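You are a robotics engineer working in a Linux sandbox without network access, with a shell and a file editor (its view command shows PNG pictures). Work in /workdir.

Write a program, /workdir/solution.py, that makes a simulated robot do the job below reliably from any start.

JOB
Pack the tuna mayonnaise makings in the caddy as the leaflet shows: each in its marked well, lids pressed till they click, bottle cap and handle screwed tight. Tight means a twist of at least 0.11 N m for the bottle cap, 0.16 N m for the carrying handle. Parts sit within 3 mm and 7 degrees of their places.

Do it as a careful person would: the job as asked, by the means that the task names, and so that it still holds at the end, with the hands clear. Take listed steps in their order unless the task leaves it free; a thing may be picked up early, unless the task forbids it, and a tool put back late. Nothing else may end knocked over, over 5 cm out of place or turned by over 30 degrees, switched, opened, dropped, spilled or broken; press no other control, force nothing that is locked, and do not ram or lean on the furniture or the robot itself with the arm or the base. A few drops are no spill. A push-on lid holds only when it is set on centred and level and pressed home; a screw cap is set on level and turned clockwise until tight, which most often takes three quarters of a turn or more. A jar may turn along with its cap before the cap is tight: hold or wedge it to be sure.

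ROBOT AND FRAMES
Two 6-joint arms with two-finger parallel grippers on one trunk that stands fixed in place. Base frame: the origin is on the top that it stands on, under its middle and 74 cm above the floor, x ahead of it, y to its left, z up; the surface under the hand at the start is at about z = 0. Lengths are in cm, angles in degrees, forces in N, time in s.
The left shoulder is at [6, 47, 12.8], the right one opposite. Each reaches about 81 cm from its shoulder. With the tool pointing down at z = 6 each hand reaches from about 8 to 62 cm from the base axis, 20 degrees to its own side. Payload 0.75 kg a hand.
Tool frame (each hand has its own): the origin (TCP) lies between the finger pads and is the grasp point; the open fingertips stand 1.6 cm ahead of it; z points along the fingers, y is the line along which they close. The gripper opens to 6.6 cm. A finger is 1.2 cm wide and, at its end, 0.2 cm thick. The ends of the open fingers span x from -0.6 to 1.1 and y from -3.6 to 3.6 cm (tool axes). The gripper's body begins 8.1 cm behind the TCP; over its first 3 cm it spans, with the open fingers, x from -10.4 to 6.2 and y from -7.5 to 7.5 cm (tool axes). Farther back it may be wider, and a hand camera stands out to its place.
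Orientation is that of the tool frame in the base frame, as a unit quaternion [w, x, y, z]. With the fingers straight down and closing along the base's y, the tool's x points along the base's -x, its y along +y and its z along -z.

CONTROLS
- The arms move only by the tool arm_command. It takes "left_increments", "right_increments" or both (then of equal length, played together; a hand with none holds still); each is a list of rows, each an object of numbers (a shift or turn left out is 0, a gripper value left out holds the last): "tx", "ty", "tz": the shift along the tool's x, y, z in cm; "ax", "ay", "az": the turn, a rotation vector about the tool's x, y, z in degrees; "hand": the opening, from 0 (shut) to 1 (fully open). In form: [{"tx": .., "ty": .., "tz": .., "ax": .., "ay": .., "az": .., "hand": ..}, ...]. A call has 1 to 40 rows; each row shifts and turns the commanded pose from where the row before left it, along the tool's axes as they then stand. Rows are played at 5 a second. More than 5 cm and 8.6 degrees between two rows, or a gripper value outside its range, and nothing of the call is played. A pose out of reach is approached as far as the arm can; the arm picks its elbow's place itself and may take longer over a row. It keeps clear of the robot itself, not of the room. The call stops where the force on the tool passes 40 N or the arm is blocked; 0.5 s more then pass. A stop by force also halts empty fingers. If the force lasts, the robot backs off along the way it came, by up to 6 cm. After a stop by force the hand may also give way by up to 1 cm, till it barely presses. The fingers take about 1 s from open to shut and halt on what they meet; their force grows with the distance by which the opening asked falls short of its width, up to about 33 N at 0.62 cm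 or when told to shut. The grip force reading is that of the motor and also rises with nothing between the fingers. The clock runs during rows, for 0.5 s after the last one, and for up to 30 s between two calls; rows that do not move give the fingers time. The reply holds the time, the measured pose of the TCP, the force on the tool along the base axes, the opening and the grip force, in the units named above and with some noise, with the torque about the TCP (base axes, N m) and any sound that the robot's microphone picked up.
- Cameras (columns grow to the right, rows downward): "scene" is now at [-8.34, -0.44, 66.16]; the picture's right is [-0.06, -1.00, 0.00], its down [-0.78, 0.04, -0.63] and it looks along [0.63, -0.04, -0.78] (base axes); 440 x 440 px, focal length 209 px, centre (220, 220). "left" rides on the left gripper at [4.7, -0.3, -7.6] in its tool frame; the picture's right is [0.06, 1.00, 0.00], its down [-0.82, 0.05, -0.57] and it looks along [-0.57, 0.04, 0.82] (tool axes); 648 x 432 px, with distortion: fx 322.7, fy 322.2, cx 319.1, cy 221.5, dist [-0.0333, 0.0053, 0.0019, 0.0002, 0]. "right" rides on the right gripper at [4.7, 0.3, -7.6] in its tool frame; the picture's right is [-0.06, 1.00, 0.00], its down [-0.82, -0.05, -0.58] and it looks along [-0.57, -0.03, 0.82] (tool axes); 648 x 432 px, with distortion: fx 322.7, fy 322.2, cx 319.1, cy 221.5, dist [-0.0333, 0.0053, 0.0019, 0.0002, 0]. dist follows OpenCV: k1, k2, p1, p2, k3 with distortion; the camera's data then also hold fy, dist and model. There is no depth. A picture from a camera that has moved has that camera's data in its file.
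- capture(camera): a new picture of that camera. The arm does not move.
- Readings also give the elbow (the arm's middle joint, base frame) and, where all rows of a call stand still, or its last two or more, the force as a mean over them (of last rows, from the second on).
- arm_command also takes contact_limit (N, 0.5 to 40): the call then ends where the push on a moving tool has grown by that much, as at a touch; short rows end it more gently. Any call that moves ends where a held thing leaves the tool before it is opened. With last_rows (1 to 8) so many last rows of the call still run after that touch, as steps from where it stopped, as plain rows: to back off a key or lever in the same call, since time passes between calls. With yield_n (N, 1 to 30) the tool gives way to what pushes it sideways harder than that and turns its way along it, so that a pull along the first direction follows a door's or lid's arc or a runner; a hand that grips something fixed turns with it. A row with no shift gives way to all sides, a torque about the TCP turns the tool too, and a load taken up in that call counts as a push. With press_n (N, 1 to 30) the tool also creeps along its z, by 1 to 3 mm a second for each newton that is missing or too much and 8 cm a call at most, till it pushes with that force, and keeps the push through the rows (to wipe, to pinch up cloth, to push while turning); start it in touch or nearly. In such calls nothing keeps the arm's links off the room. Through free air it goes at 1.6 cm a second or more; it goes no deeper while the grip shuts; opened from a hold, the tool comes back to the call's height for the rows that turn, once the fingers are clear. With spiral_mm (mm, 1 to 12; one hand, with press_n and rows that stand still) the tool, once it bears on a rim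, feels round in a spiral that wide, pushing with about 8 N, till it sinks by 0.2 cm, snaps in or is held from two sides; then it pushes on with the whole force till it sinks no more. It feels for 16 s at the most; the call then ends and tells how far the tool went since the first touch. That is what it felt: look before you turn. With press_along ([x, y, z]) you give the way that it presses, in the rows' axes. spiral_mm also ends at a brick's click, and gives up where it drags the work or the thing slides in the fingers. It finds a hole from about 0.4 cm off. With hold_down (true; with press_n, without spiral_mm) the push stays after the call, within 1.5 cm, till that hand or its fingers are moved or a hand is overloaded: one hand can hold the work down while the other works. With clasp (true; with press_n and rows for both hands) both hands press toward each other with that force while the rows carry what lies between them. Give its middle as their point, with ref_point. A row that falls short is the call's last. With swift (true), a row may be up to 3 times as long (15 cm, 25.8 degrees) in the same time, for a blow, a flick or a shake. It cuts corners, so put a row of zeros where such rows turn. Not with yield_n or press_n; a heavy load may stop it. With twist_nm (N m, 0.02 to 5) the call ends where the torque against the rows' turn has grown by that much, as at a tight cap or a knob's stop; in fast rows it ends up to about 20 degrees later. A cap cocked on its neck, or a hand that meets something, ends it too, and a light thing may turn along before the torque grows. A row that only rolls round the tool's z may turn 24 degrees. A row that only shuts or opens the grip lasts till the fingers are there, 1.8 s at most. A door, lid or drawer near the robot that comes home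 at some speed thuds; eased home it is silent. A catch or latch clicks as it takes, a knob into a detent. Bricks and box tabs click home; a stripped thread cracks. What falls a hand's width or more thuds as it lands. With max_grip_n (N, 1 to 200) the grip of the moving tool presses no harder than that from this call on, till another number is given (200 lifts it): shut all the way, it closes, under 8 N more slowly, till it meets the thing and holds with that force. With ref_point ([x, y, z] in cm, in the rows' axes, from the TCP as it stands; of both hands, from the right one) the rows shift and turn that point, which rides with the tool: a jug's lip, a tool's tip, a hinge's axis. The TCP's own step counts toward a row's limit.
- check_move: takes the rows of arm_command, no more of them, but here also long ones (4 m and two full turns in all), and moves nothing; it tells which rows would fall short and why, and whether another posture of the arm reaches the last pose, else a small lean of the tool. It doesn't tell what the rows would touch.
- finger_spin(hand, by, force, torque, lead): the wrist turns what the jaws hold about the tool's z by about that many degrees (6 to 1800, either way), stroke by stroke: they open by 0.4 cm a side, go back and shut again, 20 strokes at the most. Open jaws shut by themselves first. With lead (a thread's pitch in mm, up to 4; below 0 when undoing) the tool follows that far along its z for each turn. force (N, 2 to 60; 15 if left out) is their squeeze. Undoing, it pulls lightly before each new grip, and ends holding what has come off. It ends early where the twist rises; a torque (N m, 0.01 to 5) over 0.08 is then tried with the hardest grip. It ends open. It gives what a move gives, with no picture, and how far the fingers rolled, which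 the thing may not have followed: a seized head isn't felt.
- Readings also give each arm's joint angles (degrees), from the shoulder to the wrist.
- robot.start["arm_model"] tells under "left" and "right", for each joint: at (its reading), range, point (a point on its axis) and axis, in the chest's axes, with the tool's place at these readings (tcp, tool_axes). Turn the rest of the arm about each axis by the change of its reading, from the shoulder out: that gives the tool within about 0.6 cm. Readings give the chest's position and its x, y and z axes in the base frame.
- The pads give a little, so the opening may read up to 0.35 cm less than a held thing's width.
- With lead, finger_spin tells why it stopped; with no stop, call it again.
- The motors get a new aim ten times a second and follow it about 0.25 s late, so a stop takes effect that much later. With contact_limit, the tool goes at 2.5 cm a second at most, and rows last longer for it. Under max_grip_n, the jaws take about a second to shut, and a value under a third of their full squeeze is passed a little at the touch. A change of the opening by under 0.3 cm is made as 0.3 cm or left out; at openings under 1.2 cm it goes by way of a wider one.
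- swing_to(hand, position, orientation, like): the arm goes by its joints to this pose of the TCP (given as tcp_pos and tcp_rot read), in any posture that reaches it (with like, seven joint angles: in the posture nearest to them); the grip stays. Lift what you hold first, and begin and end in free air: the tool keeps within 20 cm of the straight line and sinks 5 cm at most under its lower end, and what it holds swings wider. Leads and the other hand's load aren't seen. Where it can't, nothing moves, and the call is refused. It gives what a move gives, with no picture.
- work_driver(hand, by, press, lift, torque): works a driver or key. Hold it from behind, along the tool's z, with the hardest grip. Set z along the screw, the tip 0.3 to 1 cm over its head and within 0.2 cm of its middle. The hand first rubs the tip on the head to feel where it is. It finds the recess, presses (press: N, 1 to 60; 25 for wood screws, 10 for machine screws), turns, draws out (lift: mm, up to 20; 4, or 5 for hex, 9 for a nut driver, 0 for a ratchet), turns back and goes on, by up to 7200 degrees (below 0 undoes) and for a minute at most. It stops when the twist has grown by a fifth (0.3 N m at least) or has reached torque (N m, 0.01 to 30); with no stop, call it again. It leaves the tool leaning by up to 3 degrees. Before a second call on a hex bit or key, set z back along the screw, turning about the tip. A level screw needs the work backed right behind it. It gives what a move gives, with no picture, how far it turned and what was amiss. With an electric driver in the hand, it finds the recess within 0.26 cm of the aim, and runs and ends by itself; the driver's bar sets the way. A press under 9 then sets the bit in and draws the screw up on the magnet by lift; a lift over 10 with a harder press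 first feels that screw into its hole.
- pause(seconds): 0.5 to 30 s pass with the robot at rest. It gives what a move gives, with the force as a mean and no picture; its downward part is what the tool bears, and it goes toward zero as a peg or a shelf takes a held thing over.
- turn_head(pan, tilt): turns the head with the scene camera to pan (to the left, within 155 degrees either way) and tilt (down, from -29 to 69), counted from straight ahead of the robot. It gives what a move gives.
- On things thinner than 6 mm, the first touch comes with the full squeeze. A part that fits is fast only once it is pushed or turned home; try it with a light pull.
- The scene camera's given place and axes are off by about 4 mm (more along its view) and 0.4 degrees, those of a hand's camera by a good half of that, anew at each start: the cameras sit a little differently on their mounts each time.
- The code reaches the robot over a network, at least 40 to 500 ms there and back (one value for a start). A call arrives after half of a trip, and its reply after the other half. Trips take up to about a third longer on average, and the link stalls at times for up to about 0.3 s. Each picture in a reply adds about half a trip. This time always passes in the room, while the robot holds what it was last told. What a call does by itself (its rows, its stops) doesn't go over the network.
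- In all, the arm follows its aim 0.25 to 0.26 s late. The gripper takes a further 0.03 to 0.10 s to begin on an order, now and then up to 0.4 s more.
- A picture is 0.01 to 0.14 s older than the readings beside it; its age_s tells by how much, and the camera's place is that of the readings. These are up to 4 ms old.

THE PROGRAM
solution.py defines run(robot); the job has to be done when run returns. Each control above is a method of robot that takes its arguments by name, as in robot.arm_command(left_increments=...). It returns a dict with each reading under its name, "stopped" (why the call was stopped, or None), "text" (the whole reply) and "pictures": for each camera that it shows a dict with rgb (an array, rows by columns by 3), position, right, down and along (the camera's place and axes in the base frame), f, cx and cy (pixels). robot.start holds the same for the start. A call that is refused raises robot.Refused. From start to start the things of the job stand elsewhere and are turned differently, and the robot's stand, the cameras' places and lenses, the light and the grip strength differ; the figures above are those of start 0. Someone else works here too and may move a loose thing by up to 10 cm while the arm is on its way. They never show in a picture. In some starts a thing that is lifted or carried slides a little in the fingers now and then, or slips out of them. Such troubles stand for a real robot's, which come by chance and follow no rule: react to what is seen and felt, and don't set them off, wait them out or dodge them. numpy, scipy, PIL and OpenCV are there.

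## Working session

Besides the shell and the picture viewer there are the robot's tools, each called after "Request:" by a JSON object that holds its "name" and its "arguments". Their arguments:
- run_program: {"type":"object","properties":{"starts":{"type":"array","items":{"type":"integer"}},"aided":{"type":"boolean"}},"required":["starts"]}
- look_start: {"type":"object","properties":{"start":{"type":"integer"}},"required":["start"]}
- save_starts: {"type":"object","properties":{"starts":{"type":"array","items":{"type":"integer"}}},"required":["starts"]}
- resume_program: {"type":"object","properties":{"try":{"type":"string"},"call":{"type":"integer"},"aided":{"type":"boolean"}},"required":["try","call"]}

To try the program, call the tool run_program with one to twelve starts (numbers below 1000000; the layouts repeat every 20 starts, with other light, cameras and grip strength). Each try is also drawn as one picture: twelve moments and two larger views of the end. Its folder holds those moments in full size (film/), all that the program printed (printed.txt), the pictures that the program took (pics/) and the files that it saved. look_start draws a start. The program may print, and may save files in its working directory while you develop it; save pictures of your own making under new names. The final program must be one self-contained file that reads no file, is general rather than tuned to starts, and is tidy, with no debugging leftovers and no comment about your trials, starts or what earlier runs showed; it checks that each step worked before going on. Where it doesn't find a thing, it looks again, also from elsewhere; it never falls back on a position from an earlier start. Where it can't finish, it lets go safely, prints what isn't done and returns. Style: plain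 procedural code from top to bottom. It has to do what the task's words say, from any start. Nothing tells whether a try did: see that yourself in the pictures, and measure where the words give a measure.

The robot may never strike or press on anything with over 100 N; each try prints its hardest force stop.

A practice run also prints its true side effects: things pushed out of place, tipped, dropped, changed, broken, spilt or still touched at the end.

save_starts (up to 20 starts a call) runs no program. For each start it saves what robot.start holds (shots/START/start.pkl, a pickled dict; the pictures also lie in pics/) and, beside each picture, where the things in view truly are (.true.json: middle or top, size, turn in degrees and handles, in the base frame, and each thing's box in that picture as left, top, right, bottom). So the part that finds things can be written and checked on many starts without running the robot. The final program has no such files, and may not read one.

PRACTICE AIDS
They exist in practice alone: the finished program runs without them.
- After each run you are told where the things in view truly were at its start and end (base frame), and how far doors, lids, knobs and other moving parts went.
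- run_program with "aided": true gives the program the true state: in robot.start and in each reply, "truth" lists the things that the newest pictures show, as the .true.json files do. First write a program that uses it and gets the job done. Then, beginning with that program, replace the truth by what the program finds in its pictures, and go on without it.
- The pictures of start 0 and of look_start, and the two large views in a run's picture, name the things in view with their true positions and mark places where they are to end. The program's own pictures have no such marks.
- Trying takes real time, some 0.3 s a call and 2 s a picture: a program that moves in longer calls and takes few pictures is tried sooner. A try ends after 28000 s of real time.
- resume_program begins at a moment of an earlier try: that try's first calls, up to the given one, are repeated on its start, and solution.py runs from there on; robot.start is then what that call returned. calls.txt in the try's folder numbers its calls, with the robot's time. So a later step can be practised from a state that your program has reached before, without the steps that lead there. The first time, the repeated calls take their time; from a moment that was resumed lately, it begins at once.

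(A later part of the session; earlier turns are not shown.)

```bash
cd /workdir && cat src/65_seek.py src/70_plan.py src/72_look.py
```

```text
# ---------------------------------------------------------------- finding the parts

def paint(colour, tint):
    """How much these colour features look like the tint, from 0 to 1."""
    size = np.linalg.norm(tint, axis=-1)
    red, blue = np.transpose(unit(np.asarray(tint)))
    along, across = colour[..., 1] * red + colour[..., 2] * blue, colour[..., 2] * red - colour[..., 1] * blue
    return np.clip(along / size / 0.25 - 1, 0, 1) * np.exp(-0.5 * (across / (0.07 + 0.25 * np.abs(along))) ** 2)


def colour_match(view, name, pose):
    """How well the colours just inside the part's edges are those that it should have there."""
    outline = visible_outline(view, name, pose)
    pixels, normals = edge_pixels(view, pose, outline)
    distance = np.linalg.norm(pose[:3, 3] - view['camera'][:3, 3])
    inside = pixels - max(1.5, 35 / distance) * normals
    free = sample(view['free'], inside) > 0.99
    colour, contrast = sample(view['colour'], inside)[free], outline[free, 9:]
    tinted, plain = np.abs(contrast[:, 1:]).sum(1) > 0, np.abs(contrast).sum(1) == 0
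    tints = contrast[tinted, 1:] / (contrast[tinted, 1:] ** 2).sum(1)[:, None]
    matches = [paint(colour[tinted], tints)]
    if THINGS[name]['kind'] != 'pot':
        matches.append(np.exp(-0.5 * (np.linalg.norm(colour[plain, 1:], axis=1) / 0.2) ** 2))
    return min([match.mean() for match in matches if len(match) > 4], default=1.0)


def spots(view, name):
    """Where the picture may show the part's mark: pixels with their strengths."""
    kind, cell = THINGS[name]['kind'], 0.3
    height, blur, inner, outer, least = MARKS[kind]
    if kind in ('lid', 'handle'):
        layer = view['colour'] @ (BRIGHT if kind == 'lid' else tint_contrast(TINTS[name]))
    else:
        layer = paint(view['colour'], TINTS[name])
    x, y = np.mgrid[-6:72:cell, -62:62:cell]
    grid = np.dstack([x, y, 0 * x + BOARD_TOP + height])
    pixels = project(view, grid)
    weight, total = (cv2.GaussianBlur(sample(np.float32(values * view['free']), pixels), (0, 0), blur / cell)
                     for values in (1, layer))
    near = np.linalg.norm(grid - view['camera'][:3, 3], axis=2) < 50
    mean = np.where((weight > 0.6) & near, total / np.maximum(weight, 0.6), np.nan)
    ways = [turn('z', angle)[:2, 0] / cell for angle in range(0, 360, 45)]
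    steps = [np.roll(mean, np.round(inner * way).astype(int), (0, 1))
             - np.roll(mean, np.round(outer * way).astype(int), (0, 1)) for way in ways]
    strength = np.sort(np.nan_to_num(steps), axis=0)[2:5].mean(0)
    peaks = (strength == ndimage.maximum_filter(strength, 9)) & (strength > least)
    return list(zip(strength[peaks], pixels[peaks]))


def resting_poses(kind):
    """The ways in which a part may rest at the origin, each with the place of its mark on it."""
    if kind == 'bottle':
        lemon = (-SHAPES[kind][0][0], 0, LEMON[0])
        return [(pose, lemon) for yaw in range(0, 360, 15) for pose in (turn('z', yaw), lying_pose(kind, (0, 0, 0), yaw))]
    mark = (0, 0, GRIP_HEIGHT[kind] if kind == 'handle' else MARKS[kind][0])
    directions = {'handle': range(0, 360, 8), 'pot': range(0, 360, 20)}.get(kind, ())
    return [(np.eye(4), mark)] + [(lying_pose(kind, (0, 0, 0), direction), mark) for direction in directions]


def ground_heights(point, margin):
    """The heights of the surfaces that lie under this point or within the margin of it."""
    on_caddy = (np.abs(apply(inv(STATE['caddy']), point)[:2]) - CADDY_HALF).max()
    on_board = (np.abs(apply(inv(STATE['table']), point)[:2] - BOARD_MIDDLE) - BOARD_HALF).max()
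    surfaces = ((CADDY_TOP, on_caddy < margin), (BOARD_TOP, on_board < margin and on_caddy > -margin),
                (0.0, on_board > -margin))
    return [height for height, there in surfaces if there]


def guesses(view, name, pixel):
    """Poses that would put the part's mark at this pixel without running into anything known."""
    kind, world, found = THINGS[name]['kind'], solids((name, 'table', 'board', 'wall', 'peg', 'stud', *SIDE)), []
    for pose, mark in resting_poses(kind):
        at = apply(pose, mark)
        for ground in (0.0, BOARD_TOP, CADDY_TOP):
            point = on_level(view, pixel, ground + at[2])[0]
            guess = shift(*(point - at)) @ pose
            sight = point + np.linspace(0, 0.6, 14)[:, None] * (view['camera'][:3, 3] - point)
            facing = kind != 'bottle' or unit(view['camera'][:3, 3] - point) @ pose[:3, 0] < -0.2
            if (facing and ground in ground_heights(middle_of(kind, guess), 1.0) and room(sight, world) > -0.2
                    and room(apply(guess, [(0, 0, 1), (0, 0, HEIGHT[kind])]), world) > 0):
                found.append(guess)
    return found


def likelihood(name, pose):
    return 0.8 if THINGS[name]['kind'] == 'pot' and tilt(pose) > 45 else 1.0


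def judge(view, name, pose, slack=1.0):
    """Fits the part near this pose and rates from 0 to 1 how well the picture bears it out."""
    kind = THINGS[name]['kind']
    lean = 8.0 if kind == 'lid' else slack * (2.0 if tilt(pose) > 3 else 0.5)
    spread = (0.6, 0.6, min(0.25 * slack, 0.8), lean, lean, 5.0 * (kind == 'bottle' or tilt(pose) > 45))
    result = fit_part(name, [view], pose, spread, (9, 5, 3), shift(*middle_of(kind, pose)))
    pose = result['pose']
    whole = len(part_outline(name, apply(inv(pose), view['camera'][:3, 3])))
    edges = min(result['share'], 1.6 * result['agree'] / whole)
    result['rating'] = edges * min(1.0, colour_match(view, name, pose) / 0.55) * likelihood(name, pose)
    floor = min(ground_heights(middle_of(kind, pose), 3.0) + [BOARD_TOP]) - 0.1
    result['pose'] = shift(z=max(floor - apply(pose, skin(kind))[:, 2].min(), 0.0)) @ pose
    return result


def best_match(view, name, poses, reach):
    """The best fit of the part within reach of any of these poses."""
    shifts, ranked = level_shifts(reach, 0.25), []
    for pose in poses:
        outline = part_outline(name, apply(inv(pose), view['camera'][:3, 3]))
        distance = np.linalg.norm(pose[:3, 3] - view['camera'][:3, 3])
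        scores = scan(view, pose, outline[::2], shifts, gap=max(2.0, 70 / distance))
        ranked.append((scores.max() * likelihood(name, pose), shift(*shifts[scores.argmax()]) @ pose))
    ranked.sort(key=lambda entry: -entry[0])
    results = [judge(view, name, pose) for score, pose in ranked[:4] if score > max(0.08, 0.7 * ranked[0][0])]
    return max(results, key=rating, default=None)


def rating(result):
    return result['rating'] if result else 0.0


def identify(name, views):
    """The fit of the part that these pictures bear out best; None if they show nothing like it."""
    candidates = [(strength, view, pixel) for view in views for strength, pixel in spots(view, name)]
    best, tried = None, 0
    for _, view, pixel in sorted(candidates, key=lambda candidate: -candidate[0]):
        poses = guesses(view, name, pixel)
        tried += bool(poses)
        result = best_match(view, name, poses, 2.0 if THINGS[name]['kind'] == 'pot' else 1.0)
        best = max(best, result, key=rating)
        if rating(best) > 0.78 - 0.004 * tried or tried > 60:
            break
    return best
# ---------------------------------------------------------------- choosing hand and grip

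def width_of(name, grip):
    """How wide the part is where this grip, the part's pose in the tool frame, pinches it."""
    shape = SHAPES[THINGS[name]['kind']]
    height = apply(inv(grip), PINCH)[2]
    return 2 * next((solid for solid in shape if height < solid[4]), shape[-1])[0]


def open_width(name, grip):
    return min(width_of(name, grip) + 1.8, FULL_OPENING)


def turns_of(name):
    """The turns about its axis that leave a part as it was."""
    return [turn('z', angle) for angle in range(0, 360, 90 if name == 'bottle' else 10)]


def grips_of(name, leans):
    """Grips that lean this far from the part's axis, each with its cost."""
    kind, grips = THINGS[name]['kind'], []
    for lean in leans:
        across = abs(lean) > 45
        on_axis = name in THREADS and lean == 0
        for rank, height in enumerate(SIDE_GRIP_HEIGHTS.get(kind, ()) if across else [GRIP_HEIGHT[kind]]):
            pose = shift(z=height) @ pointing_down(0, lean) @ shift(*-PINCH) @ shift(PAD_X * on_axis, 0, 0.3 * across)
            grips.append((inv(pose), abs(abs(lean) - 90 * across) / 25 + 0.2 * rank))
    return grips


def ease(hand, pose, points, worlds):
    """How comfortable a pose and the way down to it are; None if they are out of the question."""
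    if pose[2, 2] > -0.7:
        return None
    joints = min(joint_room(hand, pose) - 5, joint_room(hand, shift(z=2.5) @ pose))
    if joints < 0:
        return None
    way = [raised(hand, pose, height) for height in (0, 1, 2, 3.5, 5, 7)] + [pose @ shift(z=-back) for back in (2, 4, 6)]
    swept = np.array([apply(station, points) for station in way])
    ground, beside = room(swept[0], worlds[0]), room(swept, worlds[1])
    if ground < -0.3 or beside < -0.3:
        return None
    q = inverse(hand, pose)
    return (min(joints / 12, 1) + np.interp(beside, (-0.3, 0.05, 0.5, 1.5), (-4.0, 0.4, 1.5, 2.5)) + min(ground / 0.2, 1)
            - abs(q[3]) / 60 - abs(q[5]) / 400 - max(45 - q[2], 0) / 30)


def best_pose(hand, name, grip, place, without=()):
    """The easiest tool pose that holds the part at this place, and its ease."""
    over_caddy = (np.abs(apply(inv(STATE['caddy']), place[:3, 3])[:2]) < CADDY_HALF).all()
    ground = ('table', 'board', 'caddy') if over_caddy else ('table', 'board')
    everything = set(solids()[0])
    worlds = solids(everything - set(ground)), solids((name, *SIDE, *ground, *without))
    points, best = hand_points(open_width(name, grip)), (None, -np.inf)
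    for spin in turns_of(name):
        pose = place @ spin @ inv(grip)
        score = ease(hand, pose, points, worlds)
        if score is not None and score > best[1]:
            best = (pose, score)
    return best


def plan(name, grips, goals, hands=SIDE, pose=None):
    """The best hand, grip and goal for carrying a part from where it is; None if no hand can do it.

    Each goal is a place with the names of what the part is to touch there."""
    best = (-np.inf, None)
    for hand in hands:
        for grip, cost in grips:
            score = best_pose(hand, name, grip, pose_of(name) if pose is None else pose)[1] - cost
            for goal in goals if score + 4.5 > best[0] else ():
                total = score + (best_pose(hand, name, grip, *goal)[1] if goal else 4.5)
                if total > best[0]:
                    best = (total, {'hand': hand, 'grip': grip, 'goal': goal, 'ease': total})
    return best[1]


def comfort(choice):
    return choice['ease'] if choice else -np.inf
# ---------------------------------------------------------------- looking

def outlooks(table):
    """The hands and poses for a table of places to look at, each with its place."""
    for hand, side in SIDE.items():
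        for (x, y), yaw, lean in table:
            target = apply(STATE['table'], (x, -side * y, BOARD_TOP))
            yield hand, within_reach(hand, viewpoint(target, 30, -side * yaw, lean)), target


def look_from(hand, pose):
    """The picture from this pose in a list; an empty list if the hand cannot go there."""
    park(other(hand))
    if not ARMS[hand]['held'] and opening(hand) < FULL_OPENING - 0.3:
        set_opening(hand, FULL_OPENING)
    return [photograph(hand)] if travel(hand, pose, required=False) else []


def survey():
    """Looks over the whole table and notes where the parts are."""
    views = [view for hand, pose, _ in outlooks(SURVEY) for view in look_from(hand, pose)]
    for name in THINGS:
        result = identify(name, views) if pose_of(name) is None else None
        if rating(result) > CONVINCING:
            set_pose(name, result['pose'])


def search(name):
    """Looks for a part from one place after another, beginning where it was last seen."""
    near, best = THINGS[name]['last seen'], None
    stations = list(outlooks(SECOND_LOOKS + SURVEY))
    if near is not None:
        hand = 'left' if near[1] > 0 else 'right'
        yaw = heading(near - ARMS[hand]['shoulder'])
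        stations += [(hand, within_reach(hand, viewpoint(near * (1, 1, 0), 32, yaw, 12)), near)]
        stations.sort(key=lambda station: np.linalg.norm(station[2] - near))
    for count, (hand, pose, _) in enumerate(stations):
        best = max(best, identify(name, look_from(hand, pose)), key=rating)
        if rating(best) > max(0.65 - 0.02 * count, CONVINCING):
            break
    if rating(best) < 0.45:
        raise Setback(f'the {name} was not found')
    set_pose(name, best['pose'])


def lose(name):
    THINGS[name].update({'last seen': pose_of(name)[:3, 3], 'pose': None, 'packed': False})


def look_at(view, name):
    """Corrects a loose part's pose by a close picture of where it should be."""
    before = pose_of(name)
    result = max(judge(view, name, before), best_match(view, name, [before], 1.25), key=rating)
    if rating(result) < 0.5:
        result = max(result, judge(view, name, result['pose'], 12.0), key=rating)
    STATE['last'] = result
    if rating(result) > 0.4:
        return set_pose(name, result['pose'])
    lose(name)
    result = identify(name, [view])
    if rating(result) > CONVINCING:
        set_pose(name, result['pose'])
    raise Setback(f'the {name} is not where it was')


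def resight_caddy(view):
    """Brings the caddy's pose up to date and tells by what motion it has changed."""
    before = STATE['caddy']
    level = shift(before[0, 3], before[1, 3], CADDY_TOP) @ turn('z', heading(before[:3, 0]))
    result = fit([view], level, caddy_outline, (0.4, 0.4, 0.15, 0.1, 0.1, 0.7), (12, 6, 3))
    STATE['last'] = result
    if result['share'] < 0.4 or result['agree'] < 20:
        STATE['caddy in doubt'] = True
        raise Setback('the caddy is not where it was')
    STATE['caddy'] = result['pose']
    return result['pose'] @ inv(before)


def refind_caddy():
    """Seeks the caddy all round the place where it was."""
    for hand, yaw in (('right', 20), ('left', -20), ('right', 70), ('left', -70)):
        for view in look_from(hand, within_reach(hand, viewpoint(STATE['caddy'][:3, 3], 30, yaw, 8))):
            start, shifts = STATE['caddy'], level_shifts(12, 0.5)
            poses = [start @ turn('z', angle) for angle in range(-40, 41, 4)]
            scores = np.array([scan(view, pose, well_outline(16), shifts, gap=4.0) for pose in poses])
            k, j = np.unravel_index(scores.argmax(), scores.shape)
            STATE['caddy'] = shift(*shifts[j]) @ poses[k]
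            for _ in range(2):
                result = fit([view], STATE['caddy'], caddy_outline, (1, 1, 0.1, 0.1, 0.1, 4), (10, 5, 3))
                STATE['caddy'] = result['pose']
            if result['share'] > 0.6 and result['agree'] > 80:
                STATE['caddy in doubt'] = False
                return
            STATE['caddy'] = start
    raise Setback('the caddy was not found again')
```

```bash
cd /workdir && cat src/75_handle.py src/80_fitting.py src/90_run.py; cat dev/log.py build.sh rep.py ed.py
```

```text
# ---------------------------------------------------------------- picking up and setting down

def grasp_pose(hand, name, grip, place, without=()):
    pose = best_pose(hand, name, grip, place, without)[0]
    if pose is None:
        raise Setback(f'the {hand} hand has no room at the {name}')
    return pose


def check_grip(hand):
    """Measures how the part sits in the fingers and returns the picture."""
    arm = ARMS[hand]
    name, view = arm['held'], photograph(hand)
    if opening(hand) < width_of(name, arm['grip']) - 0.7:
        raise Setback(f'the {name} has left the fingers')
    pose, pinch = pose_of(name), view['tool'] @ shift(*PINCH)
    slid = [pinch @ shift(z=slide) @ turn('y', lean) @ inv(pinch) @ pose for slide in (0.0, 0.7) for lean in (-14, 0, 14)]
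    result = confirm(name, view, pose, slid, (0.3, 0.08, 0.3, 0.4, 2.5, 0.5), pinch)
    arm['grip'] = inv(view['tool']) @ result['pose']
    return view


def close_on(hand, name, grasp):
    """Brings the open fingers round the part, shuts them on it and tells how they hold it."""
    grip = inv(grasp) @ pose_of(name)
    near = grasp @ shift(z=-2.0)
    set_opening(hand, open_width(name, grip))
    move(hand, near, 1.0)
    settle(hand, near, 0.2)
    if not ARMS[other(hand)]['held']:
        before = pose_of(name)
        look_at(photograph(hand), name)
        change = middle_of(THINGS[name]['kind'], pose_of(name)) - middle_of(THINGS[name]['kind'], before)
        if np.linalg.norm(change) > 0.6:
            raise Setback(f'the {name} has shifted')
        grasp = shift(*change) @ grasp
    move(hand, grasp, 0.5)
    settle(hand, grasp, 0.12, tries=3)
    squeeze(hand, SQUEEZE)
    if abs(opening(hand) - width_of(name, grip)) > 0.6:
        raise Setback(f'the fingers did not shut on the {name} as they should')
    grip = inv(tool_pose(hand)) @ pose_of(name)
    return shift(y=-apply(grip, [0, 0, apply(inv(grip), PINCH)[2]])[1]) @ grip


def pick(hand, name, grip):
    """Takes a close look at the part, grasps it and lifts it."""
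    park(other(hand))
    set_opening(hand, FULL_OPENING)
    travel(hand, raised(hand, grasp_pose(hand, name, grip, pose_of(name)) @ shift(z=-6), 1))
    look_at(photograph(hand), name)
    grasp = grasp_pose(hand, name, grip, pose_of(name))
    ARMS[hand].update(grip=close_on(hand, name, grasp), held=name)
    move(hand, raised(hand, grasp, 3), 0.8)
    check_grip(hand)


def draw_back(hand):
    move(hand, within_reach(hand, tool_pose(hand) @ shift(z=-6)), 1.0)


def let_go(hand):
    """Opens the fingers and draws them back."""
    arm = ARMS[hand]
    name = arm['held']
    set_pose(name, pose_of(name))
    arm['held'] = None
    set_opening(hand, open_width(name, arm['grip']))
    draw_back(hand)


def put_down(hand, place):
    """Sets the held part down on open ground and looks where it has come to rest."""
    name, grip = ARMS[hand]['held'], ARMS[hand]['grip']
    tool = grasp_pose(hand, name, grip, place)
    travel(hand, raised(hand, tool, 2.5))
    place = tool @ grip
    check_grip(hand)
    tool = place @ inv(ARMS[hand]['grip'])
    move(hand, shift(z=-0.1) @ tool, 0.4)
    let_go(hand)
    look_at(photograph(hand), name)


def stage_places(name):
    """The free places in front of the board where the part can rest the way up that it is."""
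    kind, spots = THINGS[name]['kind'], [apply(STATE['table'], (*spot, 0)) for spot in STAGE]
    if tilt(pose_of(name)) < 45:
        places = [shift(*spot) @ turn('z', yaw) for spot in spots for yaw in ((0, 45) if kind == 'bottle' else (0,))]
    else:
        places = [lying_pose(kind, spot, direction) for spot in spots for direction in range(-150, 0, 30)]
    world = solids((name, 'table', *SIDE))
    return [place for place in places if room(apply(place, skin(kind)), world) > 1.0]


def hand_over(name):
    """The left hand turns its load upright in front of the board and the right takes it from above."""
    left, world = ARMS['left'], solids((name, 'table', 'board', *SIDE))
    spots = [apply(STATE['table'], (*spot, 0)) for spot in STAGE]
    spot = max(spots, key=lambda place: min(room(place + (0, 0, 3), world), 7.0))
    yaw = heading(spot - left['shoulder'])
    level = pointing_down(yaw, heading((-left['grip'][2, 2], -left['grip'][0, 2])) % 360) @ shift(*-PINCH)
    load = np.vstack([hand_points(opening('left')), apply(left['grip'], skin(THINGS[name]['kind']))])
    level = shift(spot[0], spot[1], 3.0 - apply(level, load)[:, 2].min()) @ level
    upright = shift(spot[0], spot[1], 12) @ pointing_down(yaw) @ shift(*-PINCH)
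    travel('left', upright)
    swing('left', upright, level)
    try:
        settle('left', level, 0.3)
        check_grip('left')
        grip = grips_of(name, [0])[0][0]
        set_opening('right', FULL_OPENING)
        travel('right', raised('right', grasp_pose('right', name, grip, pose_of(name)), 5.5))
        spread = (0.5, 0.5, 0.5, 1.5, 1.5, 2 * (name == 'bottle'))
        result = fit_part(name, [photograph('right')], pose_of(name), spread, (20, 10, 4, 3))
        STATE['last'] = result
        left['grip'] = inv(tool_pose('left')) @ result['pose']
        grasp = grasp_pose('right', name, grip, pose_of(name))
        grip = close_on('right', name, grasp)
        set_opening('left', FULL_OPENING)
        left['held'] = None
        ARMS['right'].update(held=name, grip=grip)
        move('left', level @ shift(z=-5), 1.0)
        travel('right', shift(8, -22, 1) @ grasp)
    finally:
        swing('left', level @ shift(z=-5), upright @ shift(x=8))
    park('left')
    check_grip('right')


def set_aside(hand):
    """Puts the held part down in front of the board."""
    name = ARMS[hand]['held']
    places = [place for place in stage_places(name) if best_pose(hand, name, ARMS[hand]['grip'], place)[0] is not None]
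    if not places:
        raise Setback(f'there is no free place for the {name}')
    put_down(hand, places[0])


def fits_grip(hand, goal):
    """Whether the hand can set its load at the goal as it holds it; a thread needs a straight hand."""
    name, grip = ARMS[hand]['held'], ARMS[hand]['grip']
    return (name not in THREADS or tilt(grip) > 174) and best_pose(hand, name, grip, *goal)[0] is not None


def carrying_plan(name, goal, pose=None):
    """How to take a part toward its goal: from above, or by its side if it lies."""
    if tilt(pose_of(name) if pose is None else pose) > 45:
        return plan(name, grips_of(name, (90, 75, 105, 62)), [None], ['left'], pose)
    return plan(name, grips_of(name, (0,) if name in THREADS else (0, 10, 20, 28, 35)), [goal], SIDE, pose)


def staging_plan(name, goal):
    """How to move a part to a place from where a hand can carry it to its goal."""
    leans = (0, 10, 20, 28, 35, 44) if tilt(pose_of(name)) < 45 else (90, -90, 75, -75, 105, -105, 60, -60, 120, -120)
    places = [(place, ()) for place in stage_places(name) if comfort(carrying_plan(name, goal, place)) > 6]
    return plan(name, grips_of(name, leans), places)


def fetch(name, goal):
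    """Gets the part into a hand that can set it at the goal, and tells which hand that is."""
    for _ in range(4):
        hand = holder(name)
        if hand and tilt(pose_of(name)) > 45:
            if hand == 'left' and ARMS[hand]['grip'][0, 2] < -0.7:
                hand_over(name)
            else:
                set_aside(hand)
            hand = holder(name)
        if hand and fits_grip(hand, goal):
            return hand
        if hand:
            set_aside(hand)
        if pose_of(name) is None:
            search(name)
        direct = carrying_plan(name, goal)
        staged = staging_plan(name, goal) if comfort(direct) < 5.5 else None
        choice = staged if comfort(staged) > comfort(direct) + 1 else direct
        if not choice:
            raise Setback(f'no hand can get at the {name}')
        pick(choice['hand'], name, choice['grip'])
        if choice is staged:
            put_down(choice['hand'], choice['goal'][0])
    raise Setback(f'the {name} could not be taken in a useful grip')
# ---------------------------------------------------------------- fitting the parts

def bring(hand, goal, mouth):
    """Carries the held part until its foot hovers over the mouth, which is that far above its seat."""
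    arm = ARMS[hand]
    tool = grasp_pose(hand, arm['held'], arm['grip'], *goal)
    seat = tool @ arm['grip']
    park(other(hand))
    travel(hand, raised(hand, tool, mouth + 4.5))
    seat = resight_caddy(check_grip(hand)) @ seat
    hover = shift(z=mouth + 0.7) @ seat @ inv(arm['grip'])
    move(hand, hover, 1.0)
    check_grip(hand)
    settle(hand, shift(z=mouth + 0.4) @ seat @ inv(arm['grip']), 0.07, arm['grip'][:3, 3])
    return seat


def height_over(hand, seat):
    return pose_of(ARMS[hand]['held'])[2, 3] - seat[2, 3]


def lower(hand, seat, height):
    """Lowers the held part to this height over its seat and tells how far above that it stays."""
    move(hand, shift(z=height) @ seat @ inv(ARMS[hand]['grip']), 0.3)
    return height_over(hand, seat) - height


def inspect(hand, name, seat):
    """Looks at a part that was put on its seat; tells how far beside and above that it is, and how tilted."""
    view = photograph(hand)
    seat = resight_caddy(view) @ seat
    about = shift(*middle_of(THINGS[name]['kind'], seat))
    askew = [about @ turn('z', way) @ shift(0.5, 0, 0.6) @ turn('y', 20) @ turn('z', -way) @ inv(about) @ seat
             for way in range(0, 360, 45)]
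    spread = (0.35, 0.35, 0.15, 2.0, 2.0, 5.0 * (name == 'bottle'))
    result = confirm(name, view, seat, askew + [shift(z=0.6) @ seat, pose_of(name)], spread, about)
    if result['share'] < 0.3:
        lose(name)
        raise Setback(f'the {name} is not where it was put')
    set_pose(name, result['pose'], THINGS[name]['packed'])
    miss = inv(seat) @ result['pose']
    return np.hypot(miss[0, 3], miss[1, 3]), miss[2, 3], tilt(miss)


def pack_in_well(name):
    """Stands a pot or the bottle in its well."""
    well = shift(*WELLS.get(name, BOTTLE_WELL), -WELL_DEPTH)
    hand = fetch(name, (STATE['caddy'] @ well, ()))
    seat = bring(hand, (STATE['caddy'] @ well, ()), WELL_DEPTH)
    if lower(hand, seat, WELL_DEPTH - 0.8) < 0.3:
        lower(hand, seat, 0.2)
    press(hand, 3)
    if height_over(hand, seat) > 0.5:
        press(hand, 5, spiral_mm=4)
    if height_over(hand, seat) > 0.5:
        raise Setback(f'the {name} does not enter its well')
    let_go(hand)
    beside, above, lean = inspect(hand, name, seat)
    if beside > 0.5 or above > 0.4 or lean > 7:
        raise Setback(f'the {name} does not stand in its well')
    found = inv(well) @ inv(STATE['caddy']) @ pose_of(name)
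    offset = np.clip(middle_of(THINGS[name]['kind'], found)[:2], -0.15, 0.15)
    set_pose(name, STATE['caddy'] @ well @ shift(*offset) @ turn('z', heading(found[:2, 0])), packed=True)


def choose_lid(goal):
    """The loose lid that is easiest to bring to this goal."""
    loose = [name for name, thing in THINGS.items() if thing['kind'] == 'lid' and not thing['packed']]
    known = [name for name in loose if pose_of(name) is not None]
    held = [name for name in known if holder(name)]
    if held or len(known) < len(loose):
        return (held + [name for name in loose if name not in known])[0]
    return max(known, key=lambda name: comfort(carrying_plan(name, goal)))


def press_lid(hand, name, heard_before):
    """Presses on the lid's middle with shut fingers, harder each time, and tells if it has clicked."""
    def clicked():
        return any('snap' in sound or 'click' in sound for sound in STATE['sounds'][heard_before:])

    top = tool_pose(hand)
    top[:3, 3] += apply(pose_of(name), (0, 0, HEIGHT['lid'] + 0.6)) - apply(top, (PAD_X, 0, TIP_Z))
    set_opening(hand, 0)
    move(hand, top, 1.0)
    settle(hand, top, 0.15)
    for force in (10, 16, 22, 27, 30):
        press(hand, force, 10)
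        if clicked():
            break
    move(hand, raised(hand, top, 5), 1.0)
    return clicked()


def close_pot(pot):
    """Sets a lid on the pot and presses it home."""
    name = choose_lid((pose_of(pot) @ shift(z=LID_SEAT), (pot,)))
    hand = fetch(name, (pose_of(pot) @ shift(z=LID_SEAT), (pot,)))
    seat = bring(hand, (pose_of(pot) @ shift(z=LID_SEAT), (pot,)), 0.7)
    heard_before = len(STATE['sounds'])
    lower(hand, seat, 0.1)
    press(hand, 5)
    let_go(hand)
    beside, above, lean = inspect(hand, name, seat)
    if beside > 0.5 or lean > 8:
        raise Setback(f'the {name} does not lie true on the {pot} pot')
    if not press_lid(hand, name, heard_before):
        raise Setback(f'the {name} did not click on the {pot} pot')
    set_pose(name, pose_of(name), packed=True)


def set_on_thread(name, goal):
    """Sets the cap or the handle on its thread and tells which hand has it."""
    hand = fetch(name, goal)
    seat = bring(hand, goal, 0.8)
    lower(hand, seat, 0.3)
    press(hand, 5)
    if height_over(hand, seat) > 0.35:
        press(hand, 5, spiral_mm=4)
    miss = pose_of(name)[:3, 3] - seat[:3, 3]
    if np.hypot(miss[0], miss[1]) > 0.5 or abs(miss[2]) > 0.4:
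        raise Setback(f'the {name} does not sit on its thread')
    set_pose(name, shift(z=miss[2]) @ seat, packed=True)
    ARMS[hand]['held'] = None
    return hand


def return_to(name):
    """Puts open fingers round a part that sits on its thread and tells which hand that is."""
    choice = plan(name, grips_of(name, (0,)), [None])
    if not choice:
        raise Setback(f'no hand can get at the {name}')
    hand = choice['hand']
    grasp = grasp_pose(hand, name, choice['grip'], pose_of(name))
    park(other(hand))
    set_opening(hand, FULL_OPENING)
    travel(hand, raised(hand, grasp, 3))
    move(hand, grasp, 0.5)
    settle(hand, grasp)
    return hand


def screw_tight(hand, name):
    """Turns the part clockwise in strokes and tells if it has come to hold against the twist."""
    pitch, twist = THREADS[name][2:]
    grip = grips_of(name, (0,))[0][0]
    axis = shift(*pose_of(name)[:2, 3], tool_pose(hand)[2, 3]) @ pointing_down(0)
    turned, resisted = 0.0, False
    while turned < 2400:
        squeeze(hand, 200)
        if opening(hand) < width_of(name, grip) - 0.7:
            return False
        if resisted:
            angle, stopped = roll(hand, 30, 2, pitch, twist_nm=twist)
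            turned += angle
            if stopped and angle < 12:
                return True
        angle, resisted = roll(hand, 150 - SIDE[hand] * read_joints(hand)[5], 8, pitch, twist_nm=twist)
        turned += max(angle, 10.0)
        set_opening(hand, open_width(name, grip))
        roll(hand, -150 - SIDE[hand] * read_joints(hand)[5], 22)
        spin = heading((inv(axis) @ tool_pose(hand))[:2, 0])
        settle(hand, axis @ shift(z=min(pitch * turned / 360, 0.6)) @ turn('z', spin), 0.1, (0, 0, 1))
    return False


def screw_on(name, base):
    """Sets the cap on the bottle, or the handle on the stud, and screws it tight."""
    def at_height(height):
        return (pose_of(base) if base in THINGS else STATE['caddy'] @ shift(*STUD)) @ shift(z=height)

    loose, tight = THREADS[name][:2]
    hand = return_to(name) if THINGS[name]['packed'] else set_on_thread(name, (at_height(loose), (base,)))
    holds = screw_tight(hand, name)
    set_opening(hand, FULL_OPENING)
    draw_back(hand)
    beside, above, lean = inspect(hand, name, at_height(tight))
    if beside > 0.6 or lean > 7 or (above > 0.3 and not holds):
        set_pose(name, pose_of(name))
        raise Setback(f'the {name} has not taken on the {base}')
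    if not holds:
        raise Setback(f'the {name} is not tight')
# ---------------------------------------------------------------- the job

def begin(robot):
    STATE.clear()
    STATE.update({'robot': robot, 'reading': robot.start, 'sounds': [], 'caddy in doubt': False})
    for hand in SIDE:
        shoulder = np.add(robot.start['chest position'], robot.start['arm_model'][hand]['point'][1])
        ARMS[hand] = {'shoulder': shoulder, 'offsets': np.zeros(6), 'mount': np.zeros(6),
                      'lead': np.zeros(6), 'held': None}
    kinds = {**{name: 'pot' for name in WELLS}, 'bottle': 'bottle', 'cap': 'cap',
             **{f'lid {number}': 'lid' for number in range(1, 6)}, 'handle': 'handle'}
    for name, kind in kinds.items():
        THINGS[name] = {'kind': kind, 'pose': None, 'packed': False, 'last seen': None}


def get_ready():
    """Finds the caddy, calibrates both hands on it and finds the parts."""
    for hand in SIDE:
        move(hand, parking_pose(hand))
    locate_caddy()
    calibrate()
    survey()
    for name in THINGS:
        if pose_of(name) is None:
            try:
                search(name)
            except Setback as setback:
                print(f'Setback: {setback}.')


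def regroup():
    """After a setback: notes what has left the fingers and lifts the hands clear."""
    call('pause', seconds=1.0)
    for hand, arm in ARMS.items():
        name = arm['held']
        if name and abs(opening(hand) - width_of(name, arm['grip'])) > 0.7:
            lose(name)
            arm['held'] = None
        low = tool_pose(hand)[2, 3] < 20
        if low and not arm['held']:
            set_opening(hand, min(opening(hand) + 1.5, FULL_OPENING))
        if low:
            move(hand, raised(hand, tool_pose(hand), 5), 1.0)
    if STATE['caddy in doubt']:
        refind_caddy()


def persist(step, *arguments):
    """Tries a step until it works, a few times at the most; tells if it did."""
    for attempt in range(8):
        try:
            if attempt:
                regroup()
            step(*arguments)
            return True
        except Setback as setback:
            print(f'Setback: {setback}.')
    return False


def clear_away():
    """Sets down whatever is still held and takes the hands out of the way."""
    for hand in SIDE:
        if ARMS[hand]['held']:
            set_aside(hand)
        park(hand)


def run(robot):
    begin(robot)
    steps = [('finding the caddy and the parts', get_ready)]
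    steps += [(f'the {name} pot in its well', pack_in_well, name) for name in WELLS]
    steps += [(f'the lid on the {name} pot', close_pot, name) for name in ('olive', 'cucumber', 'tomato', 'mayonnaise', 'tuna')]
    steps += [('the bottle in its well', pack_in_well, 'bottle'), ('the cap on the bottle', screw_on, 'cap', 'bottle'),
              ('the handle on its stud', screw_on, 'handle', 'stud')]
    while steps and persist(*steps[0][1:]):
        steps.pop(0)
    if 'caddy' in STATE:
        persist(clear_away)
    print('Not done: ' + ', '.join(step[0] for step in steps) + '.' if steps else 'The caddy is packed.')
import pickle, os, time, sys
np.set_printoptions(precision=2, suppress=True, linewidth=200)
DEV = {'calls': 0, 'truth': None, 'log': open('log.txt', 'w', buffering=1)}
def log(*a): print('[%d]' % DEV['calls'], *a, file=DEV['log'])
_print = print
def print(*a, **k):
    _print(*a, **k)
    if 'file' not in k: _print('[%d] >>' % DEV['calls'], *a, file=DEV['log'])
_photograph, _call = photograph, call
def call(control, **arguments):
    reply = _call(control, **arguments)
    DEV['calls'] += control != 'check_move'
    if control == 'capture': DEV['raw'] = reply['pictures'][arguments['camera']]; DEV['truth'] = reply.get('truth')
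    if reply.get('stopped') and 'twist_nm' not in arguments: log('STOP', control, reply['stopped'])
    for l in reply['text'].split('\n'):
        if l.startswith('heard'): log(l)
    return reply
def photograph(camera):
    view = _photograph(camera)
    os.makedirs('views', exist_ok=True)
    raw = dict(DEV['raw']); raw['rgb'] = cv2.imencode('.png', raw['rgb'])[1]
    pickle.dump(dict(raw=raw, camera=camera, reading={k: v for k, v in STATE['reading'].items() if k not in ('pictures', 'truth')},
                     truth=DEV['truth'], arms=ARMS, things=THINGS, tag=DEV.get('tag'),
                     state={k: v for k, v in STATE.items() if k not in ('robot', 'reading')}), open('views/%04d.pkl' % DEV['calls'], 'wb'))
    return view
def kind_of(n): return 'pot' if n.endswith(' pot') else {'pot lid':'lid','bottle cap':'cap','lemon juice bottle':'bottle','carrying handle':'handle'}.get(n)
def true_frame():
    if 'true_caddy' not in STATE:
        c = [t for t in DEV['truth'] if t['name'] == 'wooden caddy']
        if not c: return np.eye(4)
        STATE['true_caddy'] = shift(31.75, round(c[0]['centre'][1]), 4.2)
    return STATE['table'] @ shift(z=CADDY_TOP) @ inv(STATE['true_caddy'])
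def tell(name, truth=None):
    truth = truth or DEV['truth']; P = pose_of(name)
    if P is None: return name + ' unknown'
    k = THINGS[name]['kind']; mine = middle_of(k, P); best = None
    for t in truth or ():
        if kind_of(t['name']) == k and (k != 'pot' or name in t['name']):
            c = apply(true_frame(), t['centre']); d = np.linalg.norm(c - mine)
            if best is None or d < best[0]: best = (d, c, t)
    if best is None: return '%s mine %s tilt %.1f' % (name, mine, tilt(P))
    return '%s true %s t%d | err %s tilt %.1f' % (name, best[2]['centre'], best[2]['tilt'], mine - best[1], tilt(P))
def _q():
    r = STATE.get('last'); return '%d/%.2f/%.2f' % (r['agree'], r['share'], r.get('rating', 0)) if r else '-'
def _wrap(fn, after, before=None):
    orig = globals()[fn]
    def w(*a, **k):
        if before: before(*a, **k)
        r = orig(*a, **k)
        if after: after(r, *a, **k)
        return r
    globals()[fn] = w
def _tag(t): DEV['tag'] = t
def _step(step, *a):
    _tag(step.__name__); log('==', step.__name__, *a, 'cpu %.0f t %.0f' % (time.process_time(), STATE['reading']['time_s']))
    pickle.dump(dict(arms=ARMS, things=THINGS, state={k: v for k, v in STATE.items() if k not in ('robot', 'reading')}), open('state_%d.pkl' % DEV['calls'], 'wb'))
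_wrap('persist', None, _step)
_wrap('calibrate', lambda r: log('cal', ARMS['left']['offsets'], ARMS['right']['offsets'], step_of(STATE['caddy'])), lambda: _tag('cal'))
_wrap('survey', lambda r: [log('survey', tell(n, STATE['robot'].start.get('truth'))) for n in THINGS], lambda: _tag('survey'))
_wrap('identify', lambda r, name, views: log('identify', name, len(views), '%.2f' % rating(r), r and middle_of(THINGS[name]['kind'], r['pose'])))
_wrap('search', lambda r, name: log('found', tell(name)), lambda name: log('search', name))
_wrap('lose', None, lambda name: log('LOSE', _q(), tell(name)))
_wrap('look_at', lambda r, view, name: log('look', _q(), tell(name)))
_wrap('check_grip', lambda r, hand: log('grip', _q(), tell(ARMS[hand]['held'])))
_wrap('pick', None, lambda hand, name, grip: log('pick', hand, name, 'lean %.0f' % (180 - tilt(grip))))
_wrap('close_on', lambda r, hand, name, grasp: log('closed', opening(hand), 'q', read_joints(hand)))
_wrap('resight_caddy', lambda r, view: log('caddy', _q(), step_of(inv(STATE['table'] @ shift(z=CADDY_TOP)) @ STATE['caddy'])))
_wrap('lower', lambda r, hand, seat, h: log('lower %.1f lag %.2f' % (h, r), pose_of(ARMS[hand]['held'])[:2, 3] - seat[:2, 3]))
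_wrap('press', lambda r, hand, f, *a, **k: log('press', f, k or '', STATE['reading'][hand + '_force'], apply(inv(STATE['caddy']), tool_pose(hand)[:3, 3])))
_wrap('roll', lambda r, hand, angle, step, *a, **k: k and log('roll %.0f' % r[0], r[1], STATE['reading'][hand + '_moment'], apply(inv(STATE['caddy']), tool_pose(hand)[:3, 3])))
_wrap('inspect', lambda r, hand, name, seat: log('inspect', _q(), tell(name), 'beside %.2f above %.2f lean %.1f' % r))
for _f in ('put_down', 'hand_over', 'set_aside', 'refind_caddy', 'regroup', 'return_to'): _wrap(_f, None, lambda *a, _f=_f: log('--', _f, *a[:1]))
#!/bin/bash
cd /workdir
python3 - "$@" <<'PY'
import glob,sys
parts=[open(f).read().strip('\n') for f in sorted(glob.glob('src/*.py'))]
open('lib.py','w').write('\n\n\n'.join(parts)+'\n')
parts+=[open(f).read().strip('\n') for f in sys.argv[1:]]
open('solution.py','w').write('\n\n\n'.join(parts)+'\n')
PY
python3 -c "import solution"
"""short report of runs: rep.py 025"""
import sys,glob,re
for d in sorted(glob.glob(f'runs/{sys.argv[1]}_start*'),key=lambda d:int(d.split('start')[1])):
    L=open(d+'/log.txt').read().split('\n')
    print('#',d,L[-2][:100], [l for l in L if '== ' in l][-1][-18:])
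    for l in L:
        if re.search(r'Setback|LOSE|Not |heard: (?!snap)|STOP(?!.*it sank)|search|Error',l): print('  ',l[:170])
    print('   spirals',sum('spiral' in l for l in L))
def sub(f, old, new):
    s=open(f).read(); assert s.count(old)==1, (f, old, s.count(old)); open(f,'w').write(s.replace(old,new))
def between(f, a, b, new):
    s=open(f).read(); i=s.index(a); j=s.index(b,i) if b else len(s); open(f,'w').write(s[:i]+new+s[j:])
```

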